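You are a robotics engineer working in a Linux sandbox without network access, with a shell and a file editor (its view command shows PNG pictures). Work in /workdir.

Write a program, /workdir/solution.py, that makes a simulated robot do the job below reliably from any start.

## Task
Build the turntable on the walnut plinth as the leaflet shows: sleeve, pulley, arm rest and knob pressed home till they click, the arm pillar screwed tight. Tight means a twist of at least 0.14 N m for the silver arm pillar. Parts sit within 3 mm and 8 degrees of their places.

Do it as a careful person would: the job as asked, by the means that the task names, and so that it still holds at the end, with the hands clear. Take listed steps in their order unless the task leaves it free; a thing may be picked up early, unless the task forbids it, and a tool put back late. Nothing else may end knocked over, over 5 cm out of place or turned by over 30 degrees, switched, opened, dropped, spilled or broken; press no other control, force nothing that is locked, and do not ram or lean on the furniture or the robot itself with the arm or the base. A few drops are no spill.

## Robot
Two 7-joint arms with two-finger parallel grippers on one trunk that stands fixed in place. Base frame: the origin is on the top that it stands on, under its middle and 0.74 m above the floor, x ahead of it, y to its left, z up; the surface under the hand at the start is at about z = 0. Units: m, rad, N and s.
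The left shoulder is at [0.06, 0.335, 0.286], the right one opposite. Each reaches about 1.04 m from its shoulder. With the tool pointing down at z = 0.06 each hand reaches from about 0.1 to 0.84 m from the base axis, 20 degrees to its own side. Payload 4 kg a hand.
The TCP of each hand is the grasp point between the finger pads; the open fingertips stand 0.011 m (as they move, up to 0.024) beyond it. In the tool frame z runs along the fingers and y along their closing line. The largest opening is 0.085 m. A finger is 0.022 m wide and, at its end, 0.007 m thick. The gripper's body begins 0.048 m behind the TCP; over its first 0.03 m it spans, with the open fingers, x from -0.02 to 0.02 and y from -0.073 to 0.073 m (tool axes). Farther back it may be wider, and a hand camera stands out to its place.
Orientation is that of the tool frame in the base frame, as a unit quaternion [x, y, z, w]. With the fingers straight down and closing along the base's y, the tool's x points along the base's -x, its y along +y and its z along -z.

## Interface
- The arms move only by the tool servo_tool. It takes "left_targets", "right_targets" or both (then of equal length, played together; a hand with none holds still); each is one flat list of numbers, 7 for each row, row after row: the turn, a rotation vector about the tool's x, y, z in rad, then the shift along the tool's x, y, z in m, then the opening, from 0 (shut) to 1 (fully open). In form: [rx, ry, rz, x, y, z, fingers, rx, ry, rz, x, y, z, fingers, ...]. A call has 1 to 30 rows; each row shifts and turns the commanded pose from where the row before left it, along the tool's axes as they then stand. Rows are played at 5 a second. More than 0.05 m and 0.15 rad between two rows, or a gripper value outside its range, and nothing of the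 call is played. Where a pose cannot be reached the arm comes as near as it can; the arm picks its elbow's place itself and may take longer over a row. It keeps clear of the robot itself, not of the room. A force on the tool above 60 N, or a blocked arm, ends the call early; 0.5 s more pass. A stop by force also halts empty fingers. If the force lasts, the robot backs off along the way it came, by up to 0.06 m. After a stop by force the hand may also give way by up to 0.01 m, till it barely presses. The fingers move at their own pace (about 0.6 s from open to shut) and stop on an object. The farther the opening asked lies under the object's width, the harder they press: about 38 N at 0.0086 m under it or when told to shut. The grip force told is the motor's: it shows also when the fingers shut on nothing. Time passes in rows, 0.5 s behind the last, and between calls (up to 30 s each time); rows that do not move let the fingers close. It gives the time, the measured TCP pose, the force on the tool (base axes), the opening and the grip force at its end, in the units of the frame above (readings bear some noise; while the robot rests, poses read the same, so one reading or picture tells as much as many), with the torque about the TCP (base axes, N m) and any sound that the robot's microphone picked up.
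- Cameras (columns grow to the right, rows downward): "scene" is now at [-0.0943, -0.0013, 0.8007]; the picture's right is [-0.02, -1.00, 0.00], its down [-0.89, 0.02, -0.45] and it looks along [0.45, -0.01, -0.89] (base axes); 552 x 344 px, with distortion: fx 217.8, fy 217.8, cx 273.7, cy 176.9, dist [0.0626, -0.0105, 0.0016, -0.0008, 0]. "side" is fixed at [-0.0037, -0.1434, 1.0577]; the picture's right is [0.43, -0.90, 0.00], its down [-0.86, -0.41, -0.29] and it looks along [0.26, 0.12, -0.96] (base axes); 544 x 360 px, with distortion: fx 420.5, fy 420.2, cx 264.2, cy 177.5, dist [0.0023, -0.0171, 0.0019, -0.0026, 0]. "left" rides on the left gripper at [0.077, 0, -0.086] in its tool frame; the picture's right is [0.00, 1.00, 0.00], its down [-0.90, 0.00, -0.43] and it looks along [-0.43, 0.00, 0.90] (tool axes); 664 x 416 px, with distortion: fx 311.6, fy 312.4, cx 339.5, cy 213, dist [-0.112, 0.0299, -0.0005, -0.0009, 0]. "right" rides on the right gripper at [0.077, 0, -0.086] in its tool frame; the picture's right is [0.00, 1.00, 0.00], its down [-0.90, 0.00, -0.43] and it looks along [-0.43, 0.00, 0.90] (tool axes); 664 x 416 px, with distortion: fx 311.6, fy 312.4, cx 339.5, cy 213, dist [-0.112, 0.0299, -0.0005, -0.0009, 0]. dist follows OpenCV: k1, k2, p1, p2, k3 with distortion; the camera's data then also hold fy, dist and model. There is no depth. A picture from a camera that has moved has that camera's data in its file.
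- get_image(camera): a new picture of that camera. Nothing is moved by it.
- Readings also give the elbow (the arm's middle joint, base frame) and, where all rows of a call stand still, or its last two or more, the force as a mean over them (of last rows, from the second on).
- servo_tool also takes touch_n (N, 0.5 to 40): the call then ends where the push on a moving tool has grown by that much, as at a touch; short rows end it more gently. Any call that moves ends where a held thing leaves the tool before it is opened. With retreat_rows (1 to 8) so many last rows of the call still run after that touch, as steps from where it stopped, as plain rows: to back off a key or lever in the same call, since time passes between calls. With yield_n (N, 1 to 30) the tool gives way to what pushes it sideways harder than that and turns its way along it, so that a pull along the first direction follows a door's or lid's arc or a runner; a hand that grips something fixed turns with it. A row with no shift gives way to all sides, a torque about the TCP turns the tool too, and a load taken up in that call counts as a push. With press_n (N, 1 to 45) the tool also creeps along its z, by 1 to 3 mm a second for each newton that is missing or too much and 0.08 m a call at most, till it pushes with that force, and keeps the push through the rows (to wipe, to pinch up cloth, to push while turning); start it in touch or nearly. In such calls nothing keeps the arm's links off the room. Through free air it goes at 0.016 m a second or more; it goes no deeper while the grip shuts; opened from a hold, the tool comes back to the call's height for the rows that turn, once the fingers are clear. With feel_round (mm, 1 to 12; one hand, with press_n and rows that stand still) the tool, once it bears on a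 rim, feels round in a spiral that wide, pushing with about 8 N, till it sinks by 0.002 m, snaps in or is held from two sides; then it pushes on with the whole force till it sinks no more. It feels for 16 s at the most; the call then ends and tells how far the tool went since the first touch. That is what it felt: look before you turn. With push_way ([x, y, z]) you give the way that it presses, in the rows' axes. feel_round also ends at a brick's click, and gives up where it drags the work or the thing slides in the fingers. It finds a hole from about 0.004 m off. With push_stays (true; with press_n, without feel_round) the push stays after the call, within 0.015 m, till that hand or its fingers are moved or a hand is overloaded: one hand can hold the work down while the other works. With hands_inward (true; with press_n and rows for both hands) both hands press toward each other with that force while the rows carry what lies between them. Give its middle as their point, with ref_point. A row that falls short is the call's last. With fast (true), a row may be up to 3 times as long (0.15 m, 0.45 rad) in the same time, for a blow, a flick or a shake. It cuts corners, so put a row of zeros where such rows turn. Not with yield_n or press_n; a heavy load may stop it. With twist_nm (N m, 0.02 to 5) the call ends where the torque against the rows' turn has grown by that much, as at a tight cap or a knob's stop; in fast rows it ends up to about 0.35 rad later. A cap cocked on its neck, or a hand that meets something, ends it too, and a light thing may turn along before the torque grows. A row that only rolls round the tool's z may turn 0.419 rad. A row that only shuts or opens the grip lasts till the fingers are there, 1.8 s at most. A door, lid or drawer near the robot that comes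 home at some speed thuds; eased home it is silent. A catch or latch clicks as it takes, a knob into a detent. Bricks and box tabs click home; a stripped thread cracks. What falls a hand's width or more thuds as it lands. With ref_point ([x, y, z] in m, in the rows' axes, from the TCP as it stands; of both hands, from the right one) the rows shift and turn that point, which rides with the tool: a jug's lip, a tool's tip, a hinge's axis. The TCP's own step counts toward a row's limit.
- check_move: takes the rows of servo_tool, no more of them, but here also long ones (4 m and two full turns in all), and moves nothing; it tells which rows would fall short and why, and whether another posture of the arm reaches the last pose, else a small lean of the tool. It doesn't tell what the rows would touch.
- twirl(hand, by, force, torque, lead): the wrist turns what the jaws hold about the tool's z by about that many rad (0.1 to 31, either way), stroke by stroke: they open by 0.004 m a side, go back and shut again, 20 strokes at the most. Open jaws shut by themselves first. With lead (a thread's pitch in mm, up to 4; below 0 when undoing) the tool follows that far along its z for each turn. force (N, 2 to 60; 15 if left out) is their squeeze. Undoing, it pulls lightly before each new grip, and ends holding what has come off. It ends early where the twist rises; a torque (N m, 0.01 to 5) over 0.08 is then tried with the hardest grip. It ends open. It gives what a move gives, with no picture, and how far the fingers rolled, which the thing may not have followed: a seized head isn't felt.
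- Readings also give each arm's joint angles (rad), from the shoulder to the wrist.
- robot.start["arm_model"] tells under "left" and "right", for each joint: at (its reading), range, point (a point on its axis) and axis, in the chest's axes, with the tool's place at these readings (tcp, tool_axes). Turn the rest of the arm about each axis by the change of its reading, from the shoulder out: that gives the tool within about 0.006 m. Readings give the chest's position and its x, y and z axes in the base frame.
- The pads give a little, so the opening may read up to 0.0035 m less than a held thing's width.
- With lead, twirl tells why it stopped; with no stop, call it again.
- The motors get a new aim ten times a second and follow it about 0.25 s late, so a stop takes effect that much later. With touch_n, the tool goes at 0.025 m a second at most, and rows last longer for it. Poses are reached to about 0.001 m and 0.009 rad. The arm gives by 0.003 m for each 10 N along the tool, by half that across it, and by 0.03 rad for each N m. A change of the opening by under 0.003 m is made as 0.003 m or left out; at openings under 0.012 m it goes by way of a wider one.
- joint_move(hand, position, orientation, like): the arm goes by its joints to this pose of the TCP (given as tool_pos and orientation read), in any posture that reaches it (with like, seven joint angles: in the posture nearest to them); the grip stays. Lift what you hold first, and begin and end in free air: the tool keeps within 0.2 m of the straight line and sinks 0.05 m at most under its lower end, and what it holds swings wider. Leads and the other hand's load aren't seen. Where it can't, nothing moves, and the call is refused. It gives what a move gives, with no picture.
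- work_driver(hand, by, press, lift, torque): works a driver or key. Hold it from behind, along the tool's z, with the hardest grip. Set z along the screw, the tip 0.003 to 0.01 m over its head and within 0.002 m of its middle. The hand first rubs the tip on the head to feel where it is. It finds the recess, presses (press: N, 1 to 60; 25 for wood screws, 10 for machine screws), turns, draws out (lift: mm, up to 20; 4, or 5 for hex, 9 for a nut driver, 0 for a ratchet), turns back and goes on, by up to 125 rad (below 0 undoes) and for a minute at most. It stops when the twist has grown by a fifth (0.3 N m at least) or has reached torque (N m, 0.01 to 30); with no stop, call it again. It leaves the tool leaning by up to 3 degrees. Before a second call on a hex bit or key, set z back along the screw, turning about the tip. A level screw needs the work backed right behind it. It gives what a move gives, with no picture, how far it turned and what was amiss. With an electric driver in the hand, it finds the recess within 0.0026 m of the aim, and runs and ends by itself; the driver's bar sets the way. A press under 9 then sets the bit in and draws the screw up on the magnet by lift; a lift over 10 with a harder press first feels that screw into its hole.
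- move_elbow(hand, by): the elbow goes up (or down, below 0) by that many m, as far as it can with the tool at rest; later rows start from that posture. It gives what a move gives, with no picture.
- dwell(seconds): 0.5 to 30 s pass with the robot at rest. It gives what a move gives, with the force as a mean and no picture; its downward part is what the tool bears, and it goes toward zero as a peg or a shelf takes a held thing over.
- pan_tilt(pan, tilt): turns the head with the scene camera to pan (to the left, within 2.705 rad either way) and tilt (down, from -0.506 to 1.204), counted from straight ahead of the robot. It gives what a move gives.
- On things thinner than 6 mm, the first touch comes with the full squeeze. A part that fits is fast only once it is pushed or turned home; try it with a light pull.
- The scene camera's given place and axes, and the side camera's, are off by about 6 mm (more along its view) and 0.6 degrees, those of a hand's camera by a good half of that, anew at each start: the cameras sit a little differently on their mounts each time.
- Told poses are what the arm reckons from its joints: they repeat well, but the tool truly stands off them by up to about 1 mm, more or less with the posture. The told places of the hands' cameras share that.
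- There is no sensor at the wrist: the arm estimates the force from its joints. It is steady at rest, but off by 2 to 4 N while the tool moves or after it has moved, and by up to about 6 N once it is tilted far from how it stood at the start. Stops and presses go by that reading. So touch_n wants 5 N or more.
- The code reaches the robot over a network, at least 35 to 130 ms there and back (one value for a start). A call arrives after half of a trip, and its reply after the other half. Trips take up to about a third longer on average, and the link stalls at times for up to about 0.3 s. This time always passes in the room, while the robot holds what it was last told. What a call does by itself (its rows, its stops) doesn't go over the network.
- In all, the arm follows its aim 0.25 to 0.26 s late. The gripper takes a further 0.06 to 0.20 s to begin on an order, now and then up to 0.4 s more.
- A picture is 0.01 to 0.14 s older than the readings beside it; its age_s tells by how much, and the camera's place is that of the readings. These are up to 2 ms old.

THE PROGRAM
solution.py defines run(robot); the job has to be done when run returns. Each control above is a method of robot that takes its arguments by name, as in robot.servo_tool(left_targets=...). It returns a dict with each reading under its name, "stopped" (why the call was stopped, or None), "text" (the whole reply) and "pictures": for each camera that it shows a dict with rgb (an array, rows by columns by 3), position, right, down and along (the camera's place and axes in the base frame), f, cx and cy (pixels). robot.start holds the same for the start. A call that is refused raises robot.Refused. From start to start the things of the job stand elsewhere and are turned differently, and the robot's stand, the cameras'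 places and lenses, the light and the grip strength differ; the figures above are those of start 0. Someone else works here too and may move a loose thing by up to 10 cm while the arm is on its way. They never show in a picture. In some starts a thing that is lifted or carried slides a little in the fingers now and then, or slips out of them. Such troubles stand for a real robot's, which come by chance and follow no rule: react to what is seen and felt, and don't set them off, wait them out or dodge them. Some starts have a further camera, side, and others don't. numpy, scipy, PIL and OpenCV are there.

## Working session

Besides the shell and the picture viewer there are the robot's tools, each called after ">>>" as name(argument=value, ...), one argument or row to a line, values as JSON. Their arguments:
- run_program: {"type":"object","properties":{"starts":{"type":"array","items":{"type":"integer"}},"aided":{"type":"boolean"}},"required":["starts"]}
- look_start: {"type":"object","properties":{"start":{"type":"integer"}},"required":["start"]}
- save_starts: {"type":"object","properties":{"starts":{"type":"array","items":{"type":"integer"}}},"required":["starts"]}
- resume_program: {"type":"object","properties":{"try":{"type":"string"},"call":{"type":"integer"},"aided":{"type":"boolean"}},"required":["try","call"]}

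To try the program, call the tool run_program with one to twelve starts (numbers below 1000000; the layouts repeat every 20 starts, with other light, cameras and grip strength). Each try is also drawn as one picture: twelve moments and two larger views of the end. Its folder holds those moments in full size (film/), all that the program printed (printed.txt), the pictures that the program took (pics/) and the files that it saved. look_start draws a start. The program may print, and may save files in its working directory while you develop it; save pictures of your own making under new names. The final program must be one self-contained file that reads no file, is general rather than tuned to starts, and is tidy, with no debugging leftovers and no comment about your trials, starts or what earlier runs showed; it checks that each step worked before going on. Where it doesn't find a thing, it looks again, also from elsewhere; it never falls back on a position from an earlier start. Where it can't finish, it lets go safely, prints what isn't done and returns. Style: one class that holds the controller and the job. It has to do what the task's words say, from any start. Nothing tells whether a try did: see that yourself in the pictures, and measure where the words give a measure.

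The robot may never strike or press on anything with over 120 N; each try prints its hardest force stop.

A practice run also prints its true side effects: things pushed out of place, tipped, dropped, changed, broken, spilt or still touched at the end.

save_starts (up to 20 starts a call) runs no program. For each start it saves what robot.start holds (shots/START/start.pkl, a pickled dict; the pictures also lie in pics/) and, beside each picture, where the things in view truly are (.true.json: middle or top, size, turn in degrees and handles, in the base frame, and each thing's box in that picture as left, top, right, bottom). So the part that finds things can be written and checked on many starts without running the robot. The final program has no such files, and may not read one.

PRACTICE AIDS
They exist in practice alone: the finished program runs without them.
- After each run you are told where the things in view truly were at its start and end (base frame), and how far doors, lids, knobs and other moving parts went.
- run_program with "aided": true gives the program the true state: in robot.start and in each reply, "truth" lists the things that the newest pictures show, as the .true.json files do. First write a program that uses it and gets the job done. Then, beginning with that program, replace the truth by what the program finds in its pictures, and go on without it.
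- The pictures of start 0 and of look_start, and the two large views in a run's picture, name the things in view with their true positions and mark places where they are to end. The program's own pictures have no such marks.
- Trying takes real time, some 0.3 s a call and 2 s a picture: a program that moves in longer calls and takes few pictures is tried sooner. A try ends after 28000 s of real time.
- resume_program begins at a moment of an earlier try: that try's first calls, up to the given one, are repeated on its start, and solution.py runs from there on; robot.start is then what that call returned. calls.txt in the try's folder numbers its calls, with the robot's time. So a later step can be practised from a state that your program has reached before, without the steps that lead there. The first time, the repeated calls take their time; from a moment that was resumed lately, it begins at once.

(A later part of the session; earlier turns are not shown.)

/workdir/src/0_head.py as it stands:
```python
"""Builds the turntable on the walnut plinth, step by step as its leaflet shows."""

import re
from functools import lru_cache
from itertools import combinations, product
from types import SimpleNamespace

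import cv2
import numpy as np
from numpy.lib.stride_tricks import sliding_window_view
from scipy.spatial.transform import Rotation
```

```bash
cd /workdir && wc -l src/*.py && cat build.sh
```

```text
    12 src/0_head.py
   271 src/a_geo.py
   303 src/b_models.py
   335 src/c_move.py
   282 src/d_see.py
   310 src/e_find.py
   138 src/f_plan.py
   275 src/g_hands.py
   187 src/h_track.py
   171 src/i_job.py
     4 src/z_run.py
  2288 total
#!/bin/bash
# usage: build.sh [devfile]   (no arg = final)
cd /workdir
cat src/0_head.py src/[a-y]_*.py > /tmp/core.py
if [ -z "$1" ]; then cat /tmp/core.py src/z_run.py > solution.py; else cat /tmp/core.py dev/base.py dev/xlib.py dev/$1.py > solution.py; fi
cp /tmp/core.py core.py
python3 -m py_compile solution.py
```

```bash
cd /workdir && cat src/0_head.py src/a_geo.py src/z_run.py
```

```text
"""Builds the turntable on the walnut plinth, step by step as its leaflet shows."""

import re
from functools import lru_cache
from itertools import combinations, product
from types import SimpleNamespace

import cv2
import numpy as np
from numpy.lib.stride_tricks import sliding_window_view
from scipy.spatial.transform import Rotation

# ---------------------------------------------------------------- geometry

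MM = 0.001
EX, EY, EZ = np.eye(3)


def unit(v):
    v = np.asarray(v, float)
    return v / np.maximum(np.linalg.norm(v, axis=-1, keepdims=True), 1e-12)


def turn(vector):
    """The rotation matrix of a rotation vector."""
    return cv2.Rodrigues(np.asarray(vector, float))[0]


def turn_vector(matrix):
    return Rotation.from_matrix(matrix).as_rotvec()


def frame(rotation=None, origin=(0, 0, 0)):
    pose = np.eye(4)
    if rotation is not None:
        pose[:3, :3] = rotation
    pose[:3, 3] = origin
    return pose


def inverse(pose):
    return frame(pose[:3, :3].T, -pose[:3, :3].T @ pose[:3, 3])


def carry(pose, points):
    return np.asarray(points, float) @ pose[:3, :3].T + pose[:3, 3]


def shifted(pose, by):
    return frame(pose[:3, :3], pose[:3, 3] + by)


def nudged(pose, step):
    """The pose moved by step[:3] and turned about its own origin by step[3:]."""
    return frame(turn(step[3:6]) @ pose[:3, :3], pose[:3, 3] + step[:3])


def swing(start, end):
    """The least rotation that takes one direction to another."""
    axis = np.cross(start, end)
    angle = np.arctan2(np.linalg.norm(axis), np.dot(start, end))
    if np.linalg.norm(axis) < 1e-9:
        axis = np.cross(start, EX if abs(start[0]) < 0.9 else EY)
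    return turn(unit(axis) * angle)


def angle_between(a, b):
    return float(np.arccos(np.clip(np.dot(unit(a), unit(b)), -1, 1)))


def heading(angle):
    return np.array([np.cos(angle), np.sin(angle), 0.0])


def directions(count):
    """Directions spread evenly over the sphere, straight up and down among them."""
    z = 1 - (2 * np.arange(count) + 1) / count
    angle = np.arange(count) * np.pi * (3 - 5 ** 0.5)
    return np.vstack([EZ, -EZ, np.c_[np.sqrt(1 - z * z) * np.cos(angle), np.sqrt(1 - z * z) * np.sin(angle), z]])


def cylinder(diameter, low, high, x=0, y=0):
    """An upright cylinder; sizes in mm."""
    return SimpleNamespace(round=True, pose=frame(None, np.array([x, y, (low + high) / 2]) * MM),
                           half=np.array([diameter, diameter, high - low]) * MM / 2)


def rod(diameter, start, end):
    """A cylinder between two points; sizes in mm."""
    start, end = np.array(start) * MM, np.array(end) * MM
    return SimpleNamespace(round=True, pose=frame(swing(EZ, unit(end - start)), (start + end) / 2),
                           half=np.array([diameter * MM, diameter * MM, np.linalg.norm(end - start)]) / 2)


def block(xs, ys, zs, rotation=None):
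    """A box from its extents in mm, turned about the origin if need be."""
    ends = np.sort(np.array([xs, ys, zs], float), axis=1) * MM
    return SimpleNamespace(round=False, pose=frame(rotation) @ frame(None, ends.mean(1)),
                           half=(ends[:, 1] - ends[:, 0]) / 2)


def placed(solids, pose):
    return [SimpleNamespace(round=s.round, pose=pose @ s.pose, half=s.half) for s in solids]


def distance(solids, points):
    """How far each point lies outside the nearest of the solids (negative inside)."""
    best = np.full(points.shape[:-1], np.inf)
    for solid in solids:
        local = np.abs((points - solid.pose[:3, 3]) @ solid.pose[:3, :3])
        if solid.round:
            over = np.stack([np.hypot(local[..., 0], local[..., 1]), local[..., 2]], -1) - solid.half[1:]
        else:
            over = local - solid.half
        outside = np.sqrt((np.maximum(over, 0) ** 2).sum(-1))
        best = np.minimum(best, outside + np.minimum(over.max(-1), 0))
    return best


def hidden(solids, points, eye, grow=-0.00015):
    """Which points have one of the solids between them and the eye."""
    covered = np.zeros(len(points), bool)
    for solid in solids:
        start = (points - solid.pose[:3, 3]) @ solid.pose[:3, :3]
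        way = (eye - points) @ solid.pose[:3, :3] + 1e-12
        half = np.maximum(solid.half + grow, 1e-5)
        one, two = (-half - start) / way, (half - start) / way
        near, far = np.minimum(one, two).max(1), np.maximum(one, two).min(1)
        if solid.round:
            a = (way[:, :2] ** 2).sum(1)
            b = (way[:, :2] * start[:, :2]).sum(1)
            root = b * b - a * ((start[:, :2] ** 2).sum(1) - half[0] ** 2)
            span = np.sqrt(np.maximum(root, 0))
            near = np.maximum(near, (-b - span) / a)
            far = np.where(root > 0, np.minimum(far, (-b + span) / a), -1)
        covered |= (far > np.maximum(near, 0)) & (near < 1)
    return covered


def ring(diameter, z, x=0, y=0, spacing=2.0, count=None):
    """Points on a level circle, each followed by its tangent; sizes in mm."""
    count = count or int(np.clip(np.pi * diameter / spacing, 12, 72))
    angle = (np.arange(count) + 0.5) * 2 * np.pi / count
    cos, sin, zero = np.cos(angle), np.sin(angle), np.zeros(count)
    points = np.c_[x + cos * diameter / 2, y + sin * diameter / 2, z + zero] * MM
    return np.c_[points, -sin, cos, zero]


def stroke(start, end, spacing=2.0):
    """Points on a straight edge, each followed by its tangent; sizes in mm."""
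    start, end = np.array(start, float), np.array(end, float)
    count = int(np.clip(np.linalg.norm(end - start) / spacing, 1, 30))
    points = start + (end - start) * ((np.arange(count) + 0.5) / count)[:, None]
    return np.c_[points * MM, np.tile(unit(end - start), (count, 1))]


def solid_edges(solid):
    size = solid.half / MM
    if solid.round:
        edges = [ring(2 * size[0], side * size[2]) for side in (-1, 1)]
    else:
        corners = np.array(list(product((-1, 1), repeat=3)))
        edges = [stroke(a * size, b * size) for a, b in product(corners, corners)
                 if np.abs(b - a).sum() == (b - a).sum() == 2]
    edges = np.vstack(edges)
    return np.c_[carry(solid.pose, edges[:, :3]), edges[:, 3:] @ solid.pose[:3, :3].T]


def model(solids, marks=(), **facts):
    """A thing's solids, the edges that a picture can show of it, and what else is known."""
    edges = np.vstack([solid_edges(s) for s in solids] + list(marks))
    return SimpleNamespace(solids=solids, marks=marks, edges=edges, **facts)


def outline(thing, eye):
    """All edges of a model, with the flanks of its cylinders as they lie for this eye."""
    edges = [thing.edges]
    for solid in thing.solids:
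        if solid.round:
            local = (eye - solid.pose[:3, 3]) @ solid.pose[:3, :3]
            radius, half = solid.half[0], solid.half[2]
            spread = np.arccos(min(1.0, radius / max(np.hypot(local[0], local[1]), 1e-9)))
            count = int(np.clip(half / (0.75 * MM), 1, 30))
            along = ((np.arange(count) + 0.5) / count * 2 - 1)[:, None] * half * EZ
            for side in (-1, 1):
                foot = radius * heading(np.arctan2(local[1], local[0]) + side * spread)
                edges.append(np.c_[carry(solid.pose, foot + along), np.tile(solid.pose[:3, 2], (count, 1))])
    return np.vstack(edges)


# ---------------------------------------------------------------- pictures

def project(lens, points):
    """Pixels of points given in the camera's frame."""
    depth = np.maximum(points[..., 2], 1e-3)
    x, y = points[..., 0] / depth, points[..., 1] / depth
    k1, k2, p1, p2, k3 = lens.dist
    r = np.minimum(x * x + y * y, 4.0)
    bend = 1 + r * (k1 + r * (k2 + r * k3))
    return np.stack([lens.fx * (x * bend + 2 * p1 * x * y + p2 * (r + 2 * x * x)) + lens.cx,
                     lens.fy * (y * bend + p1 * (r + 2 * y * y) + 2 * p2 * x * y) + lens.cy], -1)


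def in_picture(lens, pixels, border=4):
    return ((pixels > border) & (pixels < np.array(lens.size) - 1 - border)).all(-1)


def sample(image, pixels):
    """The image's values at an array of pixels, interpolated."""
    flat = pixels.reshape(-1, 2).astype(np.float32)
    count = len(flat)
    flat = np.vstack([flat, np.zeros((256 - count % 256, 2), np.float32)]).reshape(-1, 256, 2)
    values = cv2.remap(image, flat, None, cv2.INTER_LINEAR, borderMode=cv2.BORDER_REPLICATE)
    return values.reshape(-1, *image.shape[2:])[:count].reshape(pixels.shape[:-1] + image.shape[2:])


def edge_pixels(lens, to_camera, edges):
    """Where edge points fall in the picture, and the edges' normals there."""
    pixels = project(lens, carry(to_camera, edges[:, :3]))
    along = unit(project(lens, carry(to_camera, edges[:, :3] + 1e-4 * edges[:, 3:])) - pixels)
    return pixels, along[:, ::-1] * (1, -1)


def find_edges(image, pixels, normals, reach):
    """For each point, the offset along its normal to the likeliest edge, and that edge's contrast."""
    offsets = np.arange(-reach - 1.5, reach + 1.51, 0.5)
    line = pixels[:, None] + offsets[None, :, None] * normals[:, None]
    aside = (normals[:, ::-1] * (1, -1))[:, None]
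    profile = sum(sample(image, line + k * aside) for k in (-1.2, 0, 1.2)) / 3
    slope = np.linalg.norm(profile[:, 2:] - profile[:, :-2], axis=-1)
    before, here, after = slope[:, :-2], slope[:, 1:-1], slope[:, 2:]
    offsets = offsets[2:-2]
    merit = np.sqrt(here) * np.exp(-(offsets / reach) ** 2) * ((here >= before) & (here >= after))
    rows, best = np.arange(len(pixels)), merit.argmax(1)
    before, here, after = before[rows, best], here[rows, best], after[rows, best]
    fine = 0.25 * (before - after) / np.minimum(before - 2 * here + after, -1e-6)
    return offsets[best] + np.clip(fine, -0.25, 0.25), here * (merit[rows, best] > 0)


def doubled(vectors):
    """Plane vectors with their angles doubled, so that opposite ones are alike."""
    x, y = vectors[..., 0], vectors[..., 1]
    return np.stack([x * x - y * y, 2 * x * y], -1)


def edge_field(image):
    """For each pixel, the doubled direction across its edge; its length tells how sure the edge is."""
    slopes = np.stack([cv2.Sobel(image, -1, k, 1 - k, scale=0.125) for k in (1, 0)], -1)
    return doubled(slopes).mean(2) / ((slopes ** 2).sum(-1).mean(2) + 12)[..., None]


def ramp(values, low, high):
    return np.clip((values - low) / (high - low), 0, 1)


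def materials(image, field):
    """How much each pixel looks like each of the kit's materials, from 0 to 255."""
    small = cv2.medianBlur(cv2.resize(image, None, fx=0.25, fy=0.25, interpolation=cv2.INTER_AREA).astype(np.uint8), 39)
    here = np.log(image + 8)
    over = here - np.log(cv2.resize(small.astype(np.float32), image.shape[1::-1]) + 8)
    lighter, cooler = over[..., 1], over[..., 1] - over[..., 0]
    warm, gold = here[..., 0] - here[..., 1], here[..., 1] - here[..., 2]
    grey = (np.abs(warm - 0.04) < 0.09) & (np.abs(gold - 0.06) < 0.11) & (image[..., 1] > 80) & (image[..., 0] < 240)
    warm, gold = (hue - (np.percentile(hue[grey], 40) if grey.mean() > 0.02 else 0.05) for hue in (warm, gold))
    yellow = ramp(gold - 1.3 * warm, 0.15, 0.4) * ramp(warm + (image[..., 0] > 245), 0, 0.1)
    teal = ramp(0.3 * np.minimum(gold, 0.4) - warm, 0.08, 0.2) * (image[..., 0] < 245)
    red = ramp(warm - gold, 0.15, 0.35)
    plain = (1 - yellow) * (1 - teal) * (1 - ramp(gold, 0.4, 0.55))
    dark = np.maximum(ramp(-lighter, 0.25, 0.7), ramp(cooler, 0.1, 0.2) * ramp(-lighter, -0.3, 0)) * plain
    glare = 0.6 * ramp(image[..., 1], 235, 250) * ramp(lighter, 0.05, 0.25)
    cream = ramp(warm + gold, 0.05, 0.11) * ramp(-gold, -0.25, -0.18) * ramp(lighter, -0.6, -0.25) * (1 - red)
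    edgy, metal = np.linalg.norm(field, axis=-1), plain * (1 - 0.5 * dark)
    busy = cv2.GaussianBlur(edgy, (0, 0), 4) - np.linalg.norm(cv2.GaussianBlur(field, (0, 0), 4), axis=-1)
    shares = {"brass": np.maximum(yellow, glare), "yellow": yellow, "teal": teal, "dark": dark,
              "steel": ramp(cv2.GaussianBlur(edgy, (0, 0), 2.5), 0.1, 0.45) * metal,
              "glint": ramp(busy, 0.05, 0.3) * metal,
              "rubber": np.maximum(0.7 * dark, red), "cream": np.maximum(cream, glare)}
    return {name: np.round(255 * share).astype(np.uint8) for name, share in shares.items()}


def looks_like(view, material, pixels):
    """How much a view looks like a material at these pixels, from 0 to 1."""
    return sample(view.materials[material], pixels) / np.float32(255)


def run(robot):
    TurntableBuilder(robot).build()
```

```bash
cd /workdir && cat src/b_models.py
```

```text
# ---------------------------------------------------------------- the kit (mm)

BOARD_TOP, PLINTH_TOP = 9, 51
# Places on the plinth, from the middle of its footprint: x away from the robot, y to the left.
BEARING, IDLER_STUD, MOTOR = (8, 27), (35, 63), (50.9, 84.2)
REST_HOLE, ARM_STUD, KNOB_SHAFT = (-30, -112), (58, -112), (-80, 120)

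DECK = model([block((-105, 105), (-145, 145), (25, PLINTH_TOP))],
             [ring(16.2, PLINTH_TOP, *BEARING), ring(8.2, PLINTH_TOP, *REST_HOLE)])
PLINTH = model(DECK.solids + [cylinder(13.8, 51, 62, *IDLER_STUD), cylinder(5.2, 62, 75, *IDLER_STUD),
                              cylinder(4.3, 51, 63, *MOTOR), cylinder(7, 51, 63, *ARM_STUD),
                              cylinder(5.9, 51, 64, *KNOB_SHAFT)],
               [ring(16.2, PLINTH_TOP, *BEARING), ring(8.2, PLINTH_TOP, *REST_HOLE)])
# The project board with its collars, the tonearm's cradle and the platter's battens, about the plinth.
BOARD = model([block((-152, 128), (-420, 420), (0, BOARD_TOP)),
               cylinder(32, 9, 26, -110.5, -255), cylinder(26, 9, 33, 88, -320), cylinder(24, 9, 24, -110, -385),
               cylinder(20, 9, 21, 58, -195), block((-52, -42), (-207, -183), (9, 32)),
               block((-67, -57), (215, 385), (9, 17)), block((33, 43), (215, 385), (9, 17))])
LEAFLET_LEAN = np.radians(30)
LEAFLET = model([block((-2, 0), (-210, 210), (4, 305), turn(LEAFLET_LEAN * EY))])
LEAFLET_STAND = [block((0, 193), (-210, 210), (0, 5)), block((45, 110), (-170, 170), (0, 80)),
                 block((110, 193), (-210, 210), (0, 190))]
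# The crumpled shirt at the board's end: its heap, and its outline on the table.
SHIRT = [cylinder(178, 0, 35, -2, -8), block((-97, 48), (30, 80), (0, 25)), cylinder(100, 0, 35, 58, -50),
         cylinder(155, 35, 70, 0, -12), cylinder(125, 70, 128, 13, -10)]
SHIRT_HEM = [(-117, 19), (-107, 74), (-55, 94), (5, 97), (47, 76), (75, 34), (98, -6), (98, -61), (75, -99),
             (10, -108), (-35, -88), (-75, -36)]
# What stands round the table, about the plinth.
SURROUNDINGS = [block((430, 900), (-900, 900), (0, 450)), block((-200, 450), (-1100, -770), (0, 600)),
                block((-200, 450), (800, 1100), (0, 600)), block((-90, 160), (430, 685), (0, 110))]


def turned_part(material, sections, marks=(), extra=(), grip=0, tilts=(0, 90), reversible=False):
    """A part made of coaxial cylinders (diameter, low, high), with z up as it is to be fitted.

    grip: the section that the jaws take; tilts: how it comes to rest on a flat top, in degrees."""
    part = model([cylinder(*s) for s in sections] + list(extra), marks, material=material, sections=sections,
                 grip=sections[grip], tilts=np.radians(tilts), reversible=reversible, keyed=bool(extra),
                 spins=np.arange(24) * np.pi / 12)
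    part.coloured = part.solids
    part.middle = np.mean(max(sections, key=lambda s: s[0] ** 2 * (s[2] - s[1]))[1:]) * MM * EZ
    part.radius = np.linalg.norm(part.edges[:, :3] - part.middle, axis=1).max()
    return part


def platter_model():
    spokes = [turn(k * 2 * np.pi / 3 * EZ) for k in range(3)]
    rim = [block((68, 89.5), (-11.5, 11.5), (0, 9), turn(k * np.pi / 12 * EZ)) for k in range(24)]
    edges = [ring(d, 9.3, count=72) for d in (179.8, 174.2, 144.6, 136)] + [ring(7.2, 9), ring(52, 9)]
    edges += [stroke(r @ (27, y, 9), r @ (66, y, 9)) for r in spokes for y in (-8, 8)]
    solids = [cylinder(52, 0, 9)] + [block((24, 70), (-8, 8), (0, 9), r) for r in spokes] + rim
    return SimpleNamespace(solids=solids, edges=np.vstack(edges), material="dark", coloured=rim, grip=(52, 0, 9),
                           middle=0.0045 * EZ, radius=0.09, reversible=False, keyed=True, tilts=np.zeros(1),
                           spins=np.arange(3) * 2 * np.pi / 3)


def tonearm_model():
    dark = [cylinder(23.6, 0, 19), block((-152, -120), (-8.7, 8.7), (11, 15.3)), block((-149.5, -130), (-7, 7), (1.3, 11)),
            block((11, 40), (-6.6, 6.6), (3, 7))]
    return model(dark + [rod(7, (-11, 0, 12), (-120, 0, 12)), cylinder(5.6, 7, 23.5, 29.2)], material="dark", coloured=dark,
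                 grip=(23.6, 0, 19), middle=np.array([-0.056, 0, 0.012]), radius=0.097, reversible=False, keyed=True,
                 tilts=np.zeros(1), spins=np.zeros(1))


PARTS = {
    "pulley": turned_part("brass", [(15.6, 0, 21)], [ring(5.3, 0), ring(5.3, 21)], reversible=True),
    "sleeve": turned_part("brass", [(15.2, 0, 16), (27.2, 16, 27)], [ring(9.6, 27)], grip=1, tilts=(0, 70, 90, 180)),
    "hub": turned_part("cream", [(8, 0, 22), (52, 22, 40), (6.8, 40, 73.5)], grip=1, tilts=(0, 44, 124)),
    "idler": turned_part("rubber", [(35, 0, 12)], [ring(d, z) for d in (6, 16) for z in (0, 12)], reversible=True),
    "pillar": turned_part("steel", [(25.7, 0, 13), (20, 13, 34.5), (5.7, 34.5, 47.5)], grip=1, tilts=(0, 98)),
    "knob": turned_part("teal", [(23, 0, 18)], [ring(6.5, 0)], tilts=(0, 90, 180)),
    "rest": turned_part("dark", [(7.6, 0, 11.6), (15.5, 11.6, 51)], grip=1, tilts=(90,),
                        extra=[placed([block((-4, 4), (-1.3, 1.3), (0, 10.6))], frame(turn(-0.16 * s * EX), (0, 0.0062 * s, 0.051)))[0]
                               for s in (-1, 1)]),
    "counterweight": turned_part("brass", [(25.4, 0, 12)], [ring(5.8, 0), ring(5.8, 12)], reversible=True),
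    "adapter": turned_part("yellow", [(37.7, 0, 10)], [ring(7, 0), ring(7, 10)], reversible=True),
    "weight": turned_part("dark", [(41.5, 0, 15.6), (21.6, 15.6, 28)], [ring(7.5, 0)], tilts=(0, 90, 130, 180)),
    "platter": platter_model(),
    "tonearm": tonearm_model(),
}


def fitting(name, place, seat, entry, fastening=None, on=None):
    """Where a part goes: the heights of its foot when it is home and when it meets its pin or hole."""
    return name, SimpleNamespace(seat=np.array([*place, seat]) * MM, depth=(entry - seat) * MM, fastening=fastening, on=on)


# In the leaflet's order.
STEPS = dict([fitting("pulley", MOTOR, 51, 63, "click"), fitting("sleeve", BEARING, 35, 51, "click"),
              fitting("hub", BEARING, 40, 62, on="sleeve"), fitting("idler", IDLER_STUD, 62, 75),
              fitting("pillar", ARM_STUD, 51, 63, "thread"), fitting("knob", KNOB_SHAFT, 51, 64, "click"),
              fitting("rest", REST_HOLE, 39.4, 51, "click"), fitting("platter", BEARING, 80, 113.5, on="hub"),
              fitting("tonearm", ARM_STUD, 85.5, 98.5, on="pillar"),
              fitting("counterweight", (ARM_STUD[0] + 29.2, ARM_STUD[1]), 92.5, 109, on="tonearm"),
              fitting("adapter", BEARING, 89.6, 113.5, on="platter"), fitting("weight", BEARING, 99.8, 113.5, on="adapter")])

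THREAD_PITCH, THREAD_LENGTH = 1.25, 0.005
# The wrist's reading of a twist is rough, so both lie well over the 0.14 N m that count as tight.
SNUG_TWIST, FULL_TWIST = 0.2, 0.3

# The order of the search: the plainest parts come first, as they hide the others or look like them.
STAGES = (("adapter", "knob", "hub", "idler", "platter"), ("weight", "tonearm"), ("sleeve", "counterweight", "pulley"),
          ("rest", "pillar"))
GRID = 0.004
SMALL_PARTS = tuple(name for name, part in PARTS.items() if hasattr(part, "sections"))


@lru_cache(None)
def aspect(name, degrees):
    """What a small part shows to an eye at this angle from its axis: edges, and points spread over its area."""
    part = PARTS[name]
    sight = turn(np.radians(degrees) * EY)
    eye = part.middle + 0.25 * sight[:, 2]
    edges = outline(model([s for s in part.solids if s.round], part.marks), eye)
    grid = np.mgrid[-10:11, -10:11].reshape(2, -1).T * part.radius / 10 @ sight[:, :2].T
    behind = part.middle + grid + 0.3 * (part.middle + grid - eye)
    return (edges[~hidden(part.solids, edges[:, :3], eye)] - np.r_[part.middle, 0, 0, 0],
            grid[hidden(part.solids, behind, eye, -0.0006)])


@lru_cache(None)
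def footprints(name):
    """For each way that a part may rest: its turn, and a filter that picks its footprint out of a chart."""
    part, filters = PARTS[name], []
    half = int(part.radius / GRID) + 4
    grid = np.mgrid[-half:half + 1, -half:half + 1, :1].reshape(3, -1).T * GRID
    for tilt in np.unique(np.minimum(part.tilts, np.pi - part.tilts).round(3)):
        for yaw in np.arange(0, 2 * np.pi, 0.08 if name == "tonearm" else 0.4 if tilt else 7):
            rotation = turn(yaw * EZ) @ turn(tilt * EY)
            solids = placed(part.coloured, frame(rotation, -rotation @ part.middle))
            inside, near, around = (hidden(solids, grid - 0.2 * EZ, 20 * EZ, grow) for grow in (0, 0.003, 0.011))
            around &= ~near
            filters.append((rotation, (inside / inside.sum() - 1.6 * around / around.sum()).reshape(2 * half + 1, -1)))
    return filters


def facing(axis, toward):
    """The rotation with its z along the axis and its x as near as can be to the other direction."""
    toward = toward + (6e-7, 6.4e-7, 4.8e-7)
    x, y, z = axis
    ahead = toward - axis * (axis @ toward)
    a, b, c = ahead / np.sqrt(ahead @ ahead)
    return np.array([[a, y * c - z * b, x], [b, z * a - x * c, y], [c, x * b - y * a, z]])


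@lru_cache(None)
def skin(name):
    """Points all over a small part's round sides."""
    return np.vstack([ring(diameter, z, count=32)[:, :3] for diameter, low, high in PARTS[name].sections
                      for z in np.linspace(low, high, 2 + int((high - low) / 4))])


def lowest(thing, pose):
    return carry(pose, thing.edges[:, :3])[:, 2].min()


# ---------------------------------------------------------------- the robot

HANDS = ("right", "left")
OPEN = 0.085
CAMERA_AXIS = unit([-0.43, 0, 0.9028])
CAMERA_MOUNT = frame(np.c_[EY, np.cross(CAMERA_AXIS, EY), CAMERA_AXIS], (0.077, 0, -0.086))
MAST = [cylinder(105, 0, 60), block((-40, 80), (-28, 28), (0, 150)), rod(56, (0, 0, 100), (-110, 0, 800))]


def tool_turn(azimuth, lean=0.0):
    """Fingers down; the camera looks toward the azimuth, and leaning brings it down."""
    return turn(azimuth * EZ) @ turn(-lean * EY) @ np.diag([-1.0, 1.0, -1.0])


def fingertip(opening):
    """How far the fingertips stand beyond the TCP."""
    return np.sqrt(0.0575 ** 2 - (opening / 2 - 0.0055) ** 2) - 0.033


def finger_solids(opening):
    """The fingers as they hide things from the hand's camera, in the tool's frame."""
    gap, tip = opening / 2 / MM, fingertip(opening) / MM
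    return [block((-w, w), (s * (gap + a), s * (gap + b)), (tip - c, tip - d)) for s in (-1, 1)
            for w, a, b, c, d in ((12, -0.3, 9, 38, -1), (13, 6, 15, 40, 5), (21, -8, 36, 90, 38))]


def hand_spheres(opening):
    """Spheres (x, y, z, radius) in the tool's frame that stand for the gripper and its camera."""
    gap, tip = opening / 2 / MM, fingertip(opening) / MM
    outer = (63 + 0.24 * gap - 9, -65 - 0.65 * gap)
    knuckle = (gap + 19, tip - 48)
    balls = []
    for s in (-1, 1):
        balls += [(x, s * (gap + y), tip, 0) for x in np.linspace(-11, 11, 5) for y in (0, 7.5)]
        balls += [(x, s * (gap + y), tip - z, 0) for x in (-11, 11) for y in (0, 7.5) for z in (5, 11, 20, 32)]
        balls += [(x, s * (gap + 8), tip - z, 5) for x in (-4, 4) for z in (11, 20, 29)]
        balls += [(x, s * (gap + 8), tip - 44, 8) for x in (-8, 8)]
        balls += [(x, s * (knuckle[0] + (outer[0] - knuckle[0]) * k), knuckle[1] + (outer[1] - knuckle[1]) * k, 12)
                  for x in (-8, 8) for k in (0, 0.33, 0.67, 1)]
        balls += [(0, s * 18, -72, 24), (60, s * 26, -152, 26)]
    balls += [(0, 0, -105, 42), (0, 0, -135, 42), (0, 0, -170, 42), (0, 0, -215, 44), (0, 0, -262, 48),
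              (0, 0, -310, 56), (-38, 0, -99, 21), (-38, 0, -112, 21), (83, 0, -101, 21), (55, 0, -115, 13)]
    return np.array(balls, float) * MM


def hold_set(found, spins):
    """Holds (the tool's pose in the part's frame, width, lean, merit), each to be tried at these spins."""
    return SimpleNamespace(**dict(zip(("tools", "widths", "leans", "merits"), map(np.array, zip(*found)))), spins=spins)


def tips_at(point, azimuth, lean, width):
    """The tool's pose with the middle between its fingertips at a point."""
    rotation = tool_turn(azimuth, lean)
    return frame(rotation, point - fingertip(width) * rotation[:, 2])


def side_holds(name, section):
    """The ways to take a part across one of its round sections."""
    part = PARTS[name]
    width, low, high = np.array(section) * MM
    middle, half = (low + high) / 2, (high - low) / 2
    if name == "platter":
        ways = product((0, np.pi), np.radians([0, 10, -10]), (0.0065, 0.008), (0.001, 0.0025))
    elif name == "tonearm":
        ways = product((0, np.pi), np.radians([0, 15, -15]), (0,), (0.004, 0.008))
    else:
        leans = np.radians([0, 15, 30, 38, 45, 52, 60, 70, 80, 90])
        ways = [(0, lean, ahead * np.sign(lean), middle + z * np.sign(np.cos(lean)))
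                for lean in np.unique(np.r_[leans, -leans, np.pi - leans, leans[1:] - np.pi].round(6))
                for ahead in ((0,) if abs(np.sin(lean)) < 0.3 else (-0.002, 0.001, 0.0035, 0.0055))
                for z in np.arange(-half - 0.002, half - 0.003, max(0.002, half / 3))]
    spheres = hand_spheres(width + 0.002)
    for azimuth, lean, ahead, z in ways:
        tool = tips_at(np.array([ahead, 0, z]), azimuth, lean, width)
        across, _, along = carry(inverse(tool), np.linspace(low, high, 41)[:, None] * EZ).T
        inset = np.minimum(0.011 - np.abs(across), fingertip(width) - along)
        contact = 2 * half * np.mean((inset > 0.001) & (along > fingertip(width) - 0.035))
        gap = (distance(part.solids, carry(tool, spheres[:, :3])) - spheres[:, 3]).min()
        if contact > 0.0045 and inset.max() > 0.0025 and gap > 0.0004:
            yield tool, width, lean, -0.008 / min(contact, 0.014) - 0.005 / min(inset.max(), 0.008) - (section != part.grip)


def end_holds(name):
    """The ways to take a short part that lies on its side by its two ends."""
    length = PARTS[name].sections[0][2] * MM
    for side, aside, ahead in product((1, -1), (0, 0.004, -0.004, 0.007, -0.007), (-0.0025, 0, 0.003, 0.0055)):
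        tool = frame(np.c_[side * EY, side * EZ, EX], (ahead - fingertip(length), aside, length / 2))
        yield tool, length, np.pi / 2, -2.4 - 60 * abs(aside) - 200 * max(0, 0.003 - ahead)


@lru_cache(None)
def holds(name):
    """The ways to take a part."""
    part = PARTS[name]
    found = [hold for section in (part.sections if name in ("sleeve", "weight") else [part.grip])
             for hold in side_holds(name, section)]
    return hold_set(found + (list(end_holds(name)) if name in ("pulley", "knob") else []), part.spins)


def top_holds(height, width, spins, leans=(0, 0.2, -0.2)):
    """Poses from above with the fingertips at a height on a part's axis: to take a fork or, shut, to press.

    Fingers that lean press with their lower edge."""
    return hold_set([(tips_at(height * EZ, azimuth, lean, width) @ frame(None, 0.0105 * np.sign(lean) * (width == 0) * -EX),
                      width, lean, -5 * abs(lean)) for azimuth, lean in product((0, np.pi), leans)], spins)


def body_spheres(thing):
    """Points on a thing's edges, as spheres without size."""
    points = np.vstack([solid_edges(s)[::3, :3] for s in thing.solids])
    return np.c_[points, np.zeros(len(points))][::1 + len(points) // 150]


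def clearance(solids, points, radii, most=0.03):
    """For each set of spheres, their gaps to the nearest solid, counted up to `most`."""
    gaps = np.zeros(points.shape[:2]) + most
    reach = (radii + most)[:, None]
    low, high = points.min(0) - reach, points.max(0) + reach
    for solid in solids:
        middle, extent = solid.pose[:3, 3], np.abs(solid.pose[:3, :3]) @ solid.half
        near = np.nonzero(((middle + extent > low) & (middle - extent < high)).all(1))[0]
        if len(near):
            rows, columns = np.nonzero(points[:, near, 2] < middle[2] + extent[2] + reach[near, 0])
            columns = near[columns]
            close = (np.abs(points[rows, columns] - middle) < extent + reach[columns]).all(1)
            rows, columns = rows[close], columns[close]
            gaps[rows, columns] = np.minimum(gaps[rows, columns], distance([solid], points[rows, columns]) - radii[columns])
    return gaps


def carry_all(poses, points):
    return points @ poses[:, :3, :3].transpose(0, 2, 1) + poses[:, None, :3, 3]


def between(start, end, share):
    spin = turn_vector(start[:3, :3].T @ end[:3, :3])
    return frame(start[:3, :3] @ turn(spin * share), start[:3, 3] + (end[:3, 3] - start[:3, 3]) * share)


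def apart(one, two):
    """The distance and the angle between two poses."""
    return np.linalg.norm(one[:3, 3] - two[:3, 3]), np.linalg.norm(turn_vector(one[:3, :3].T @ two[:3, :3]))


class Setback(Exception):
    """Something did not go as planned; the step is begun again from a fresh look."""
```

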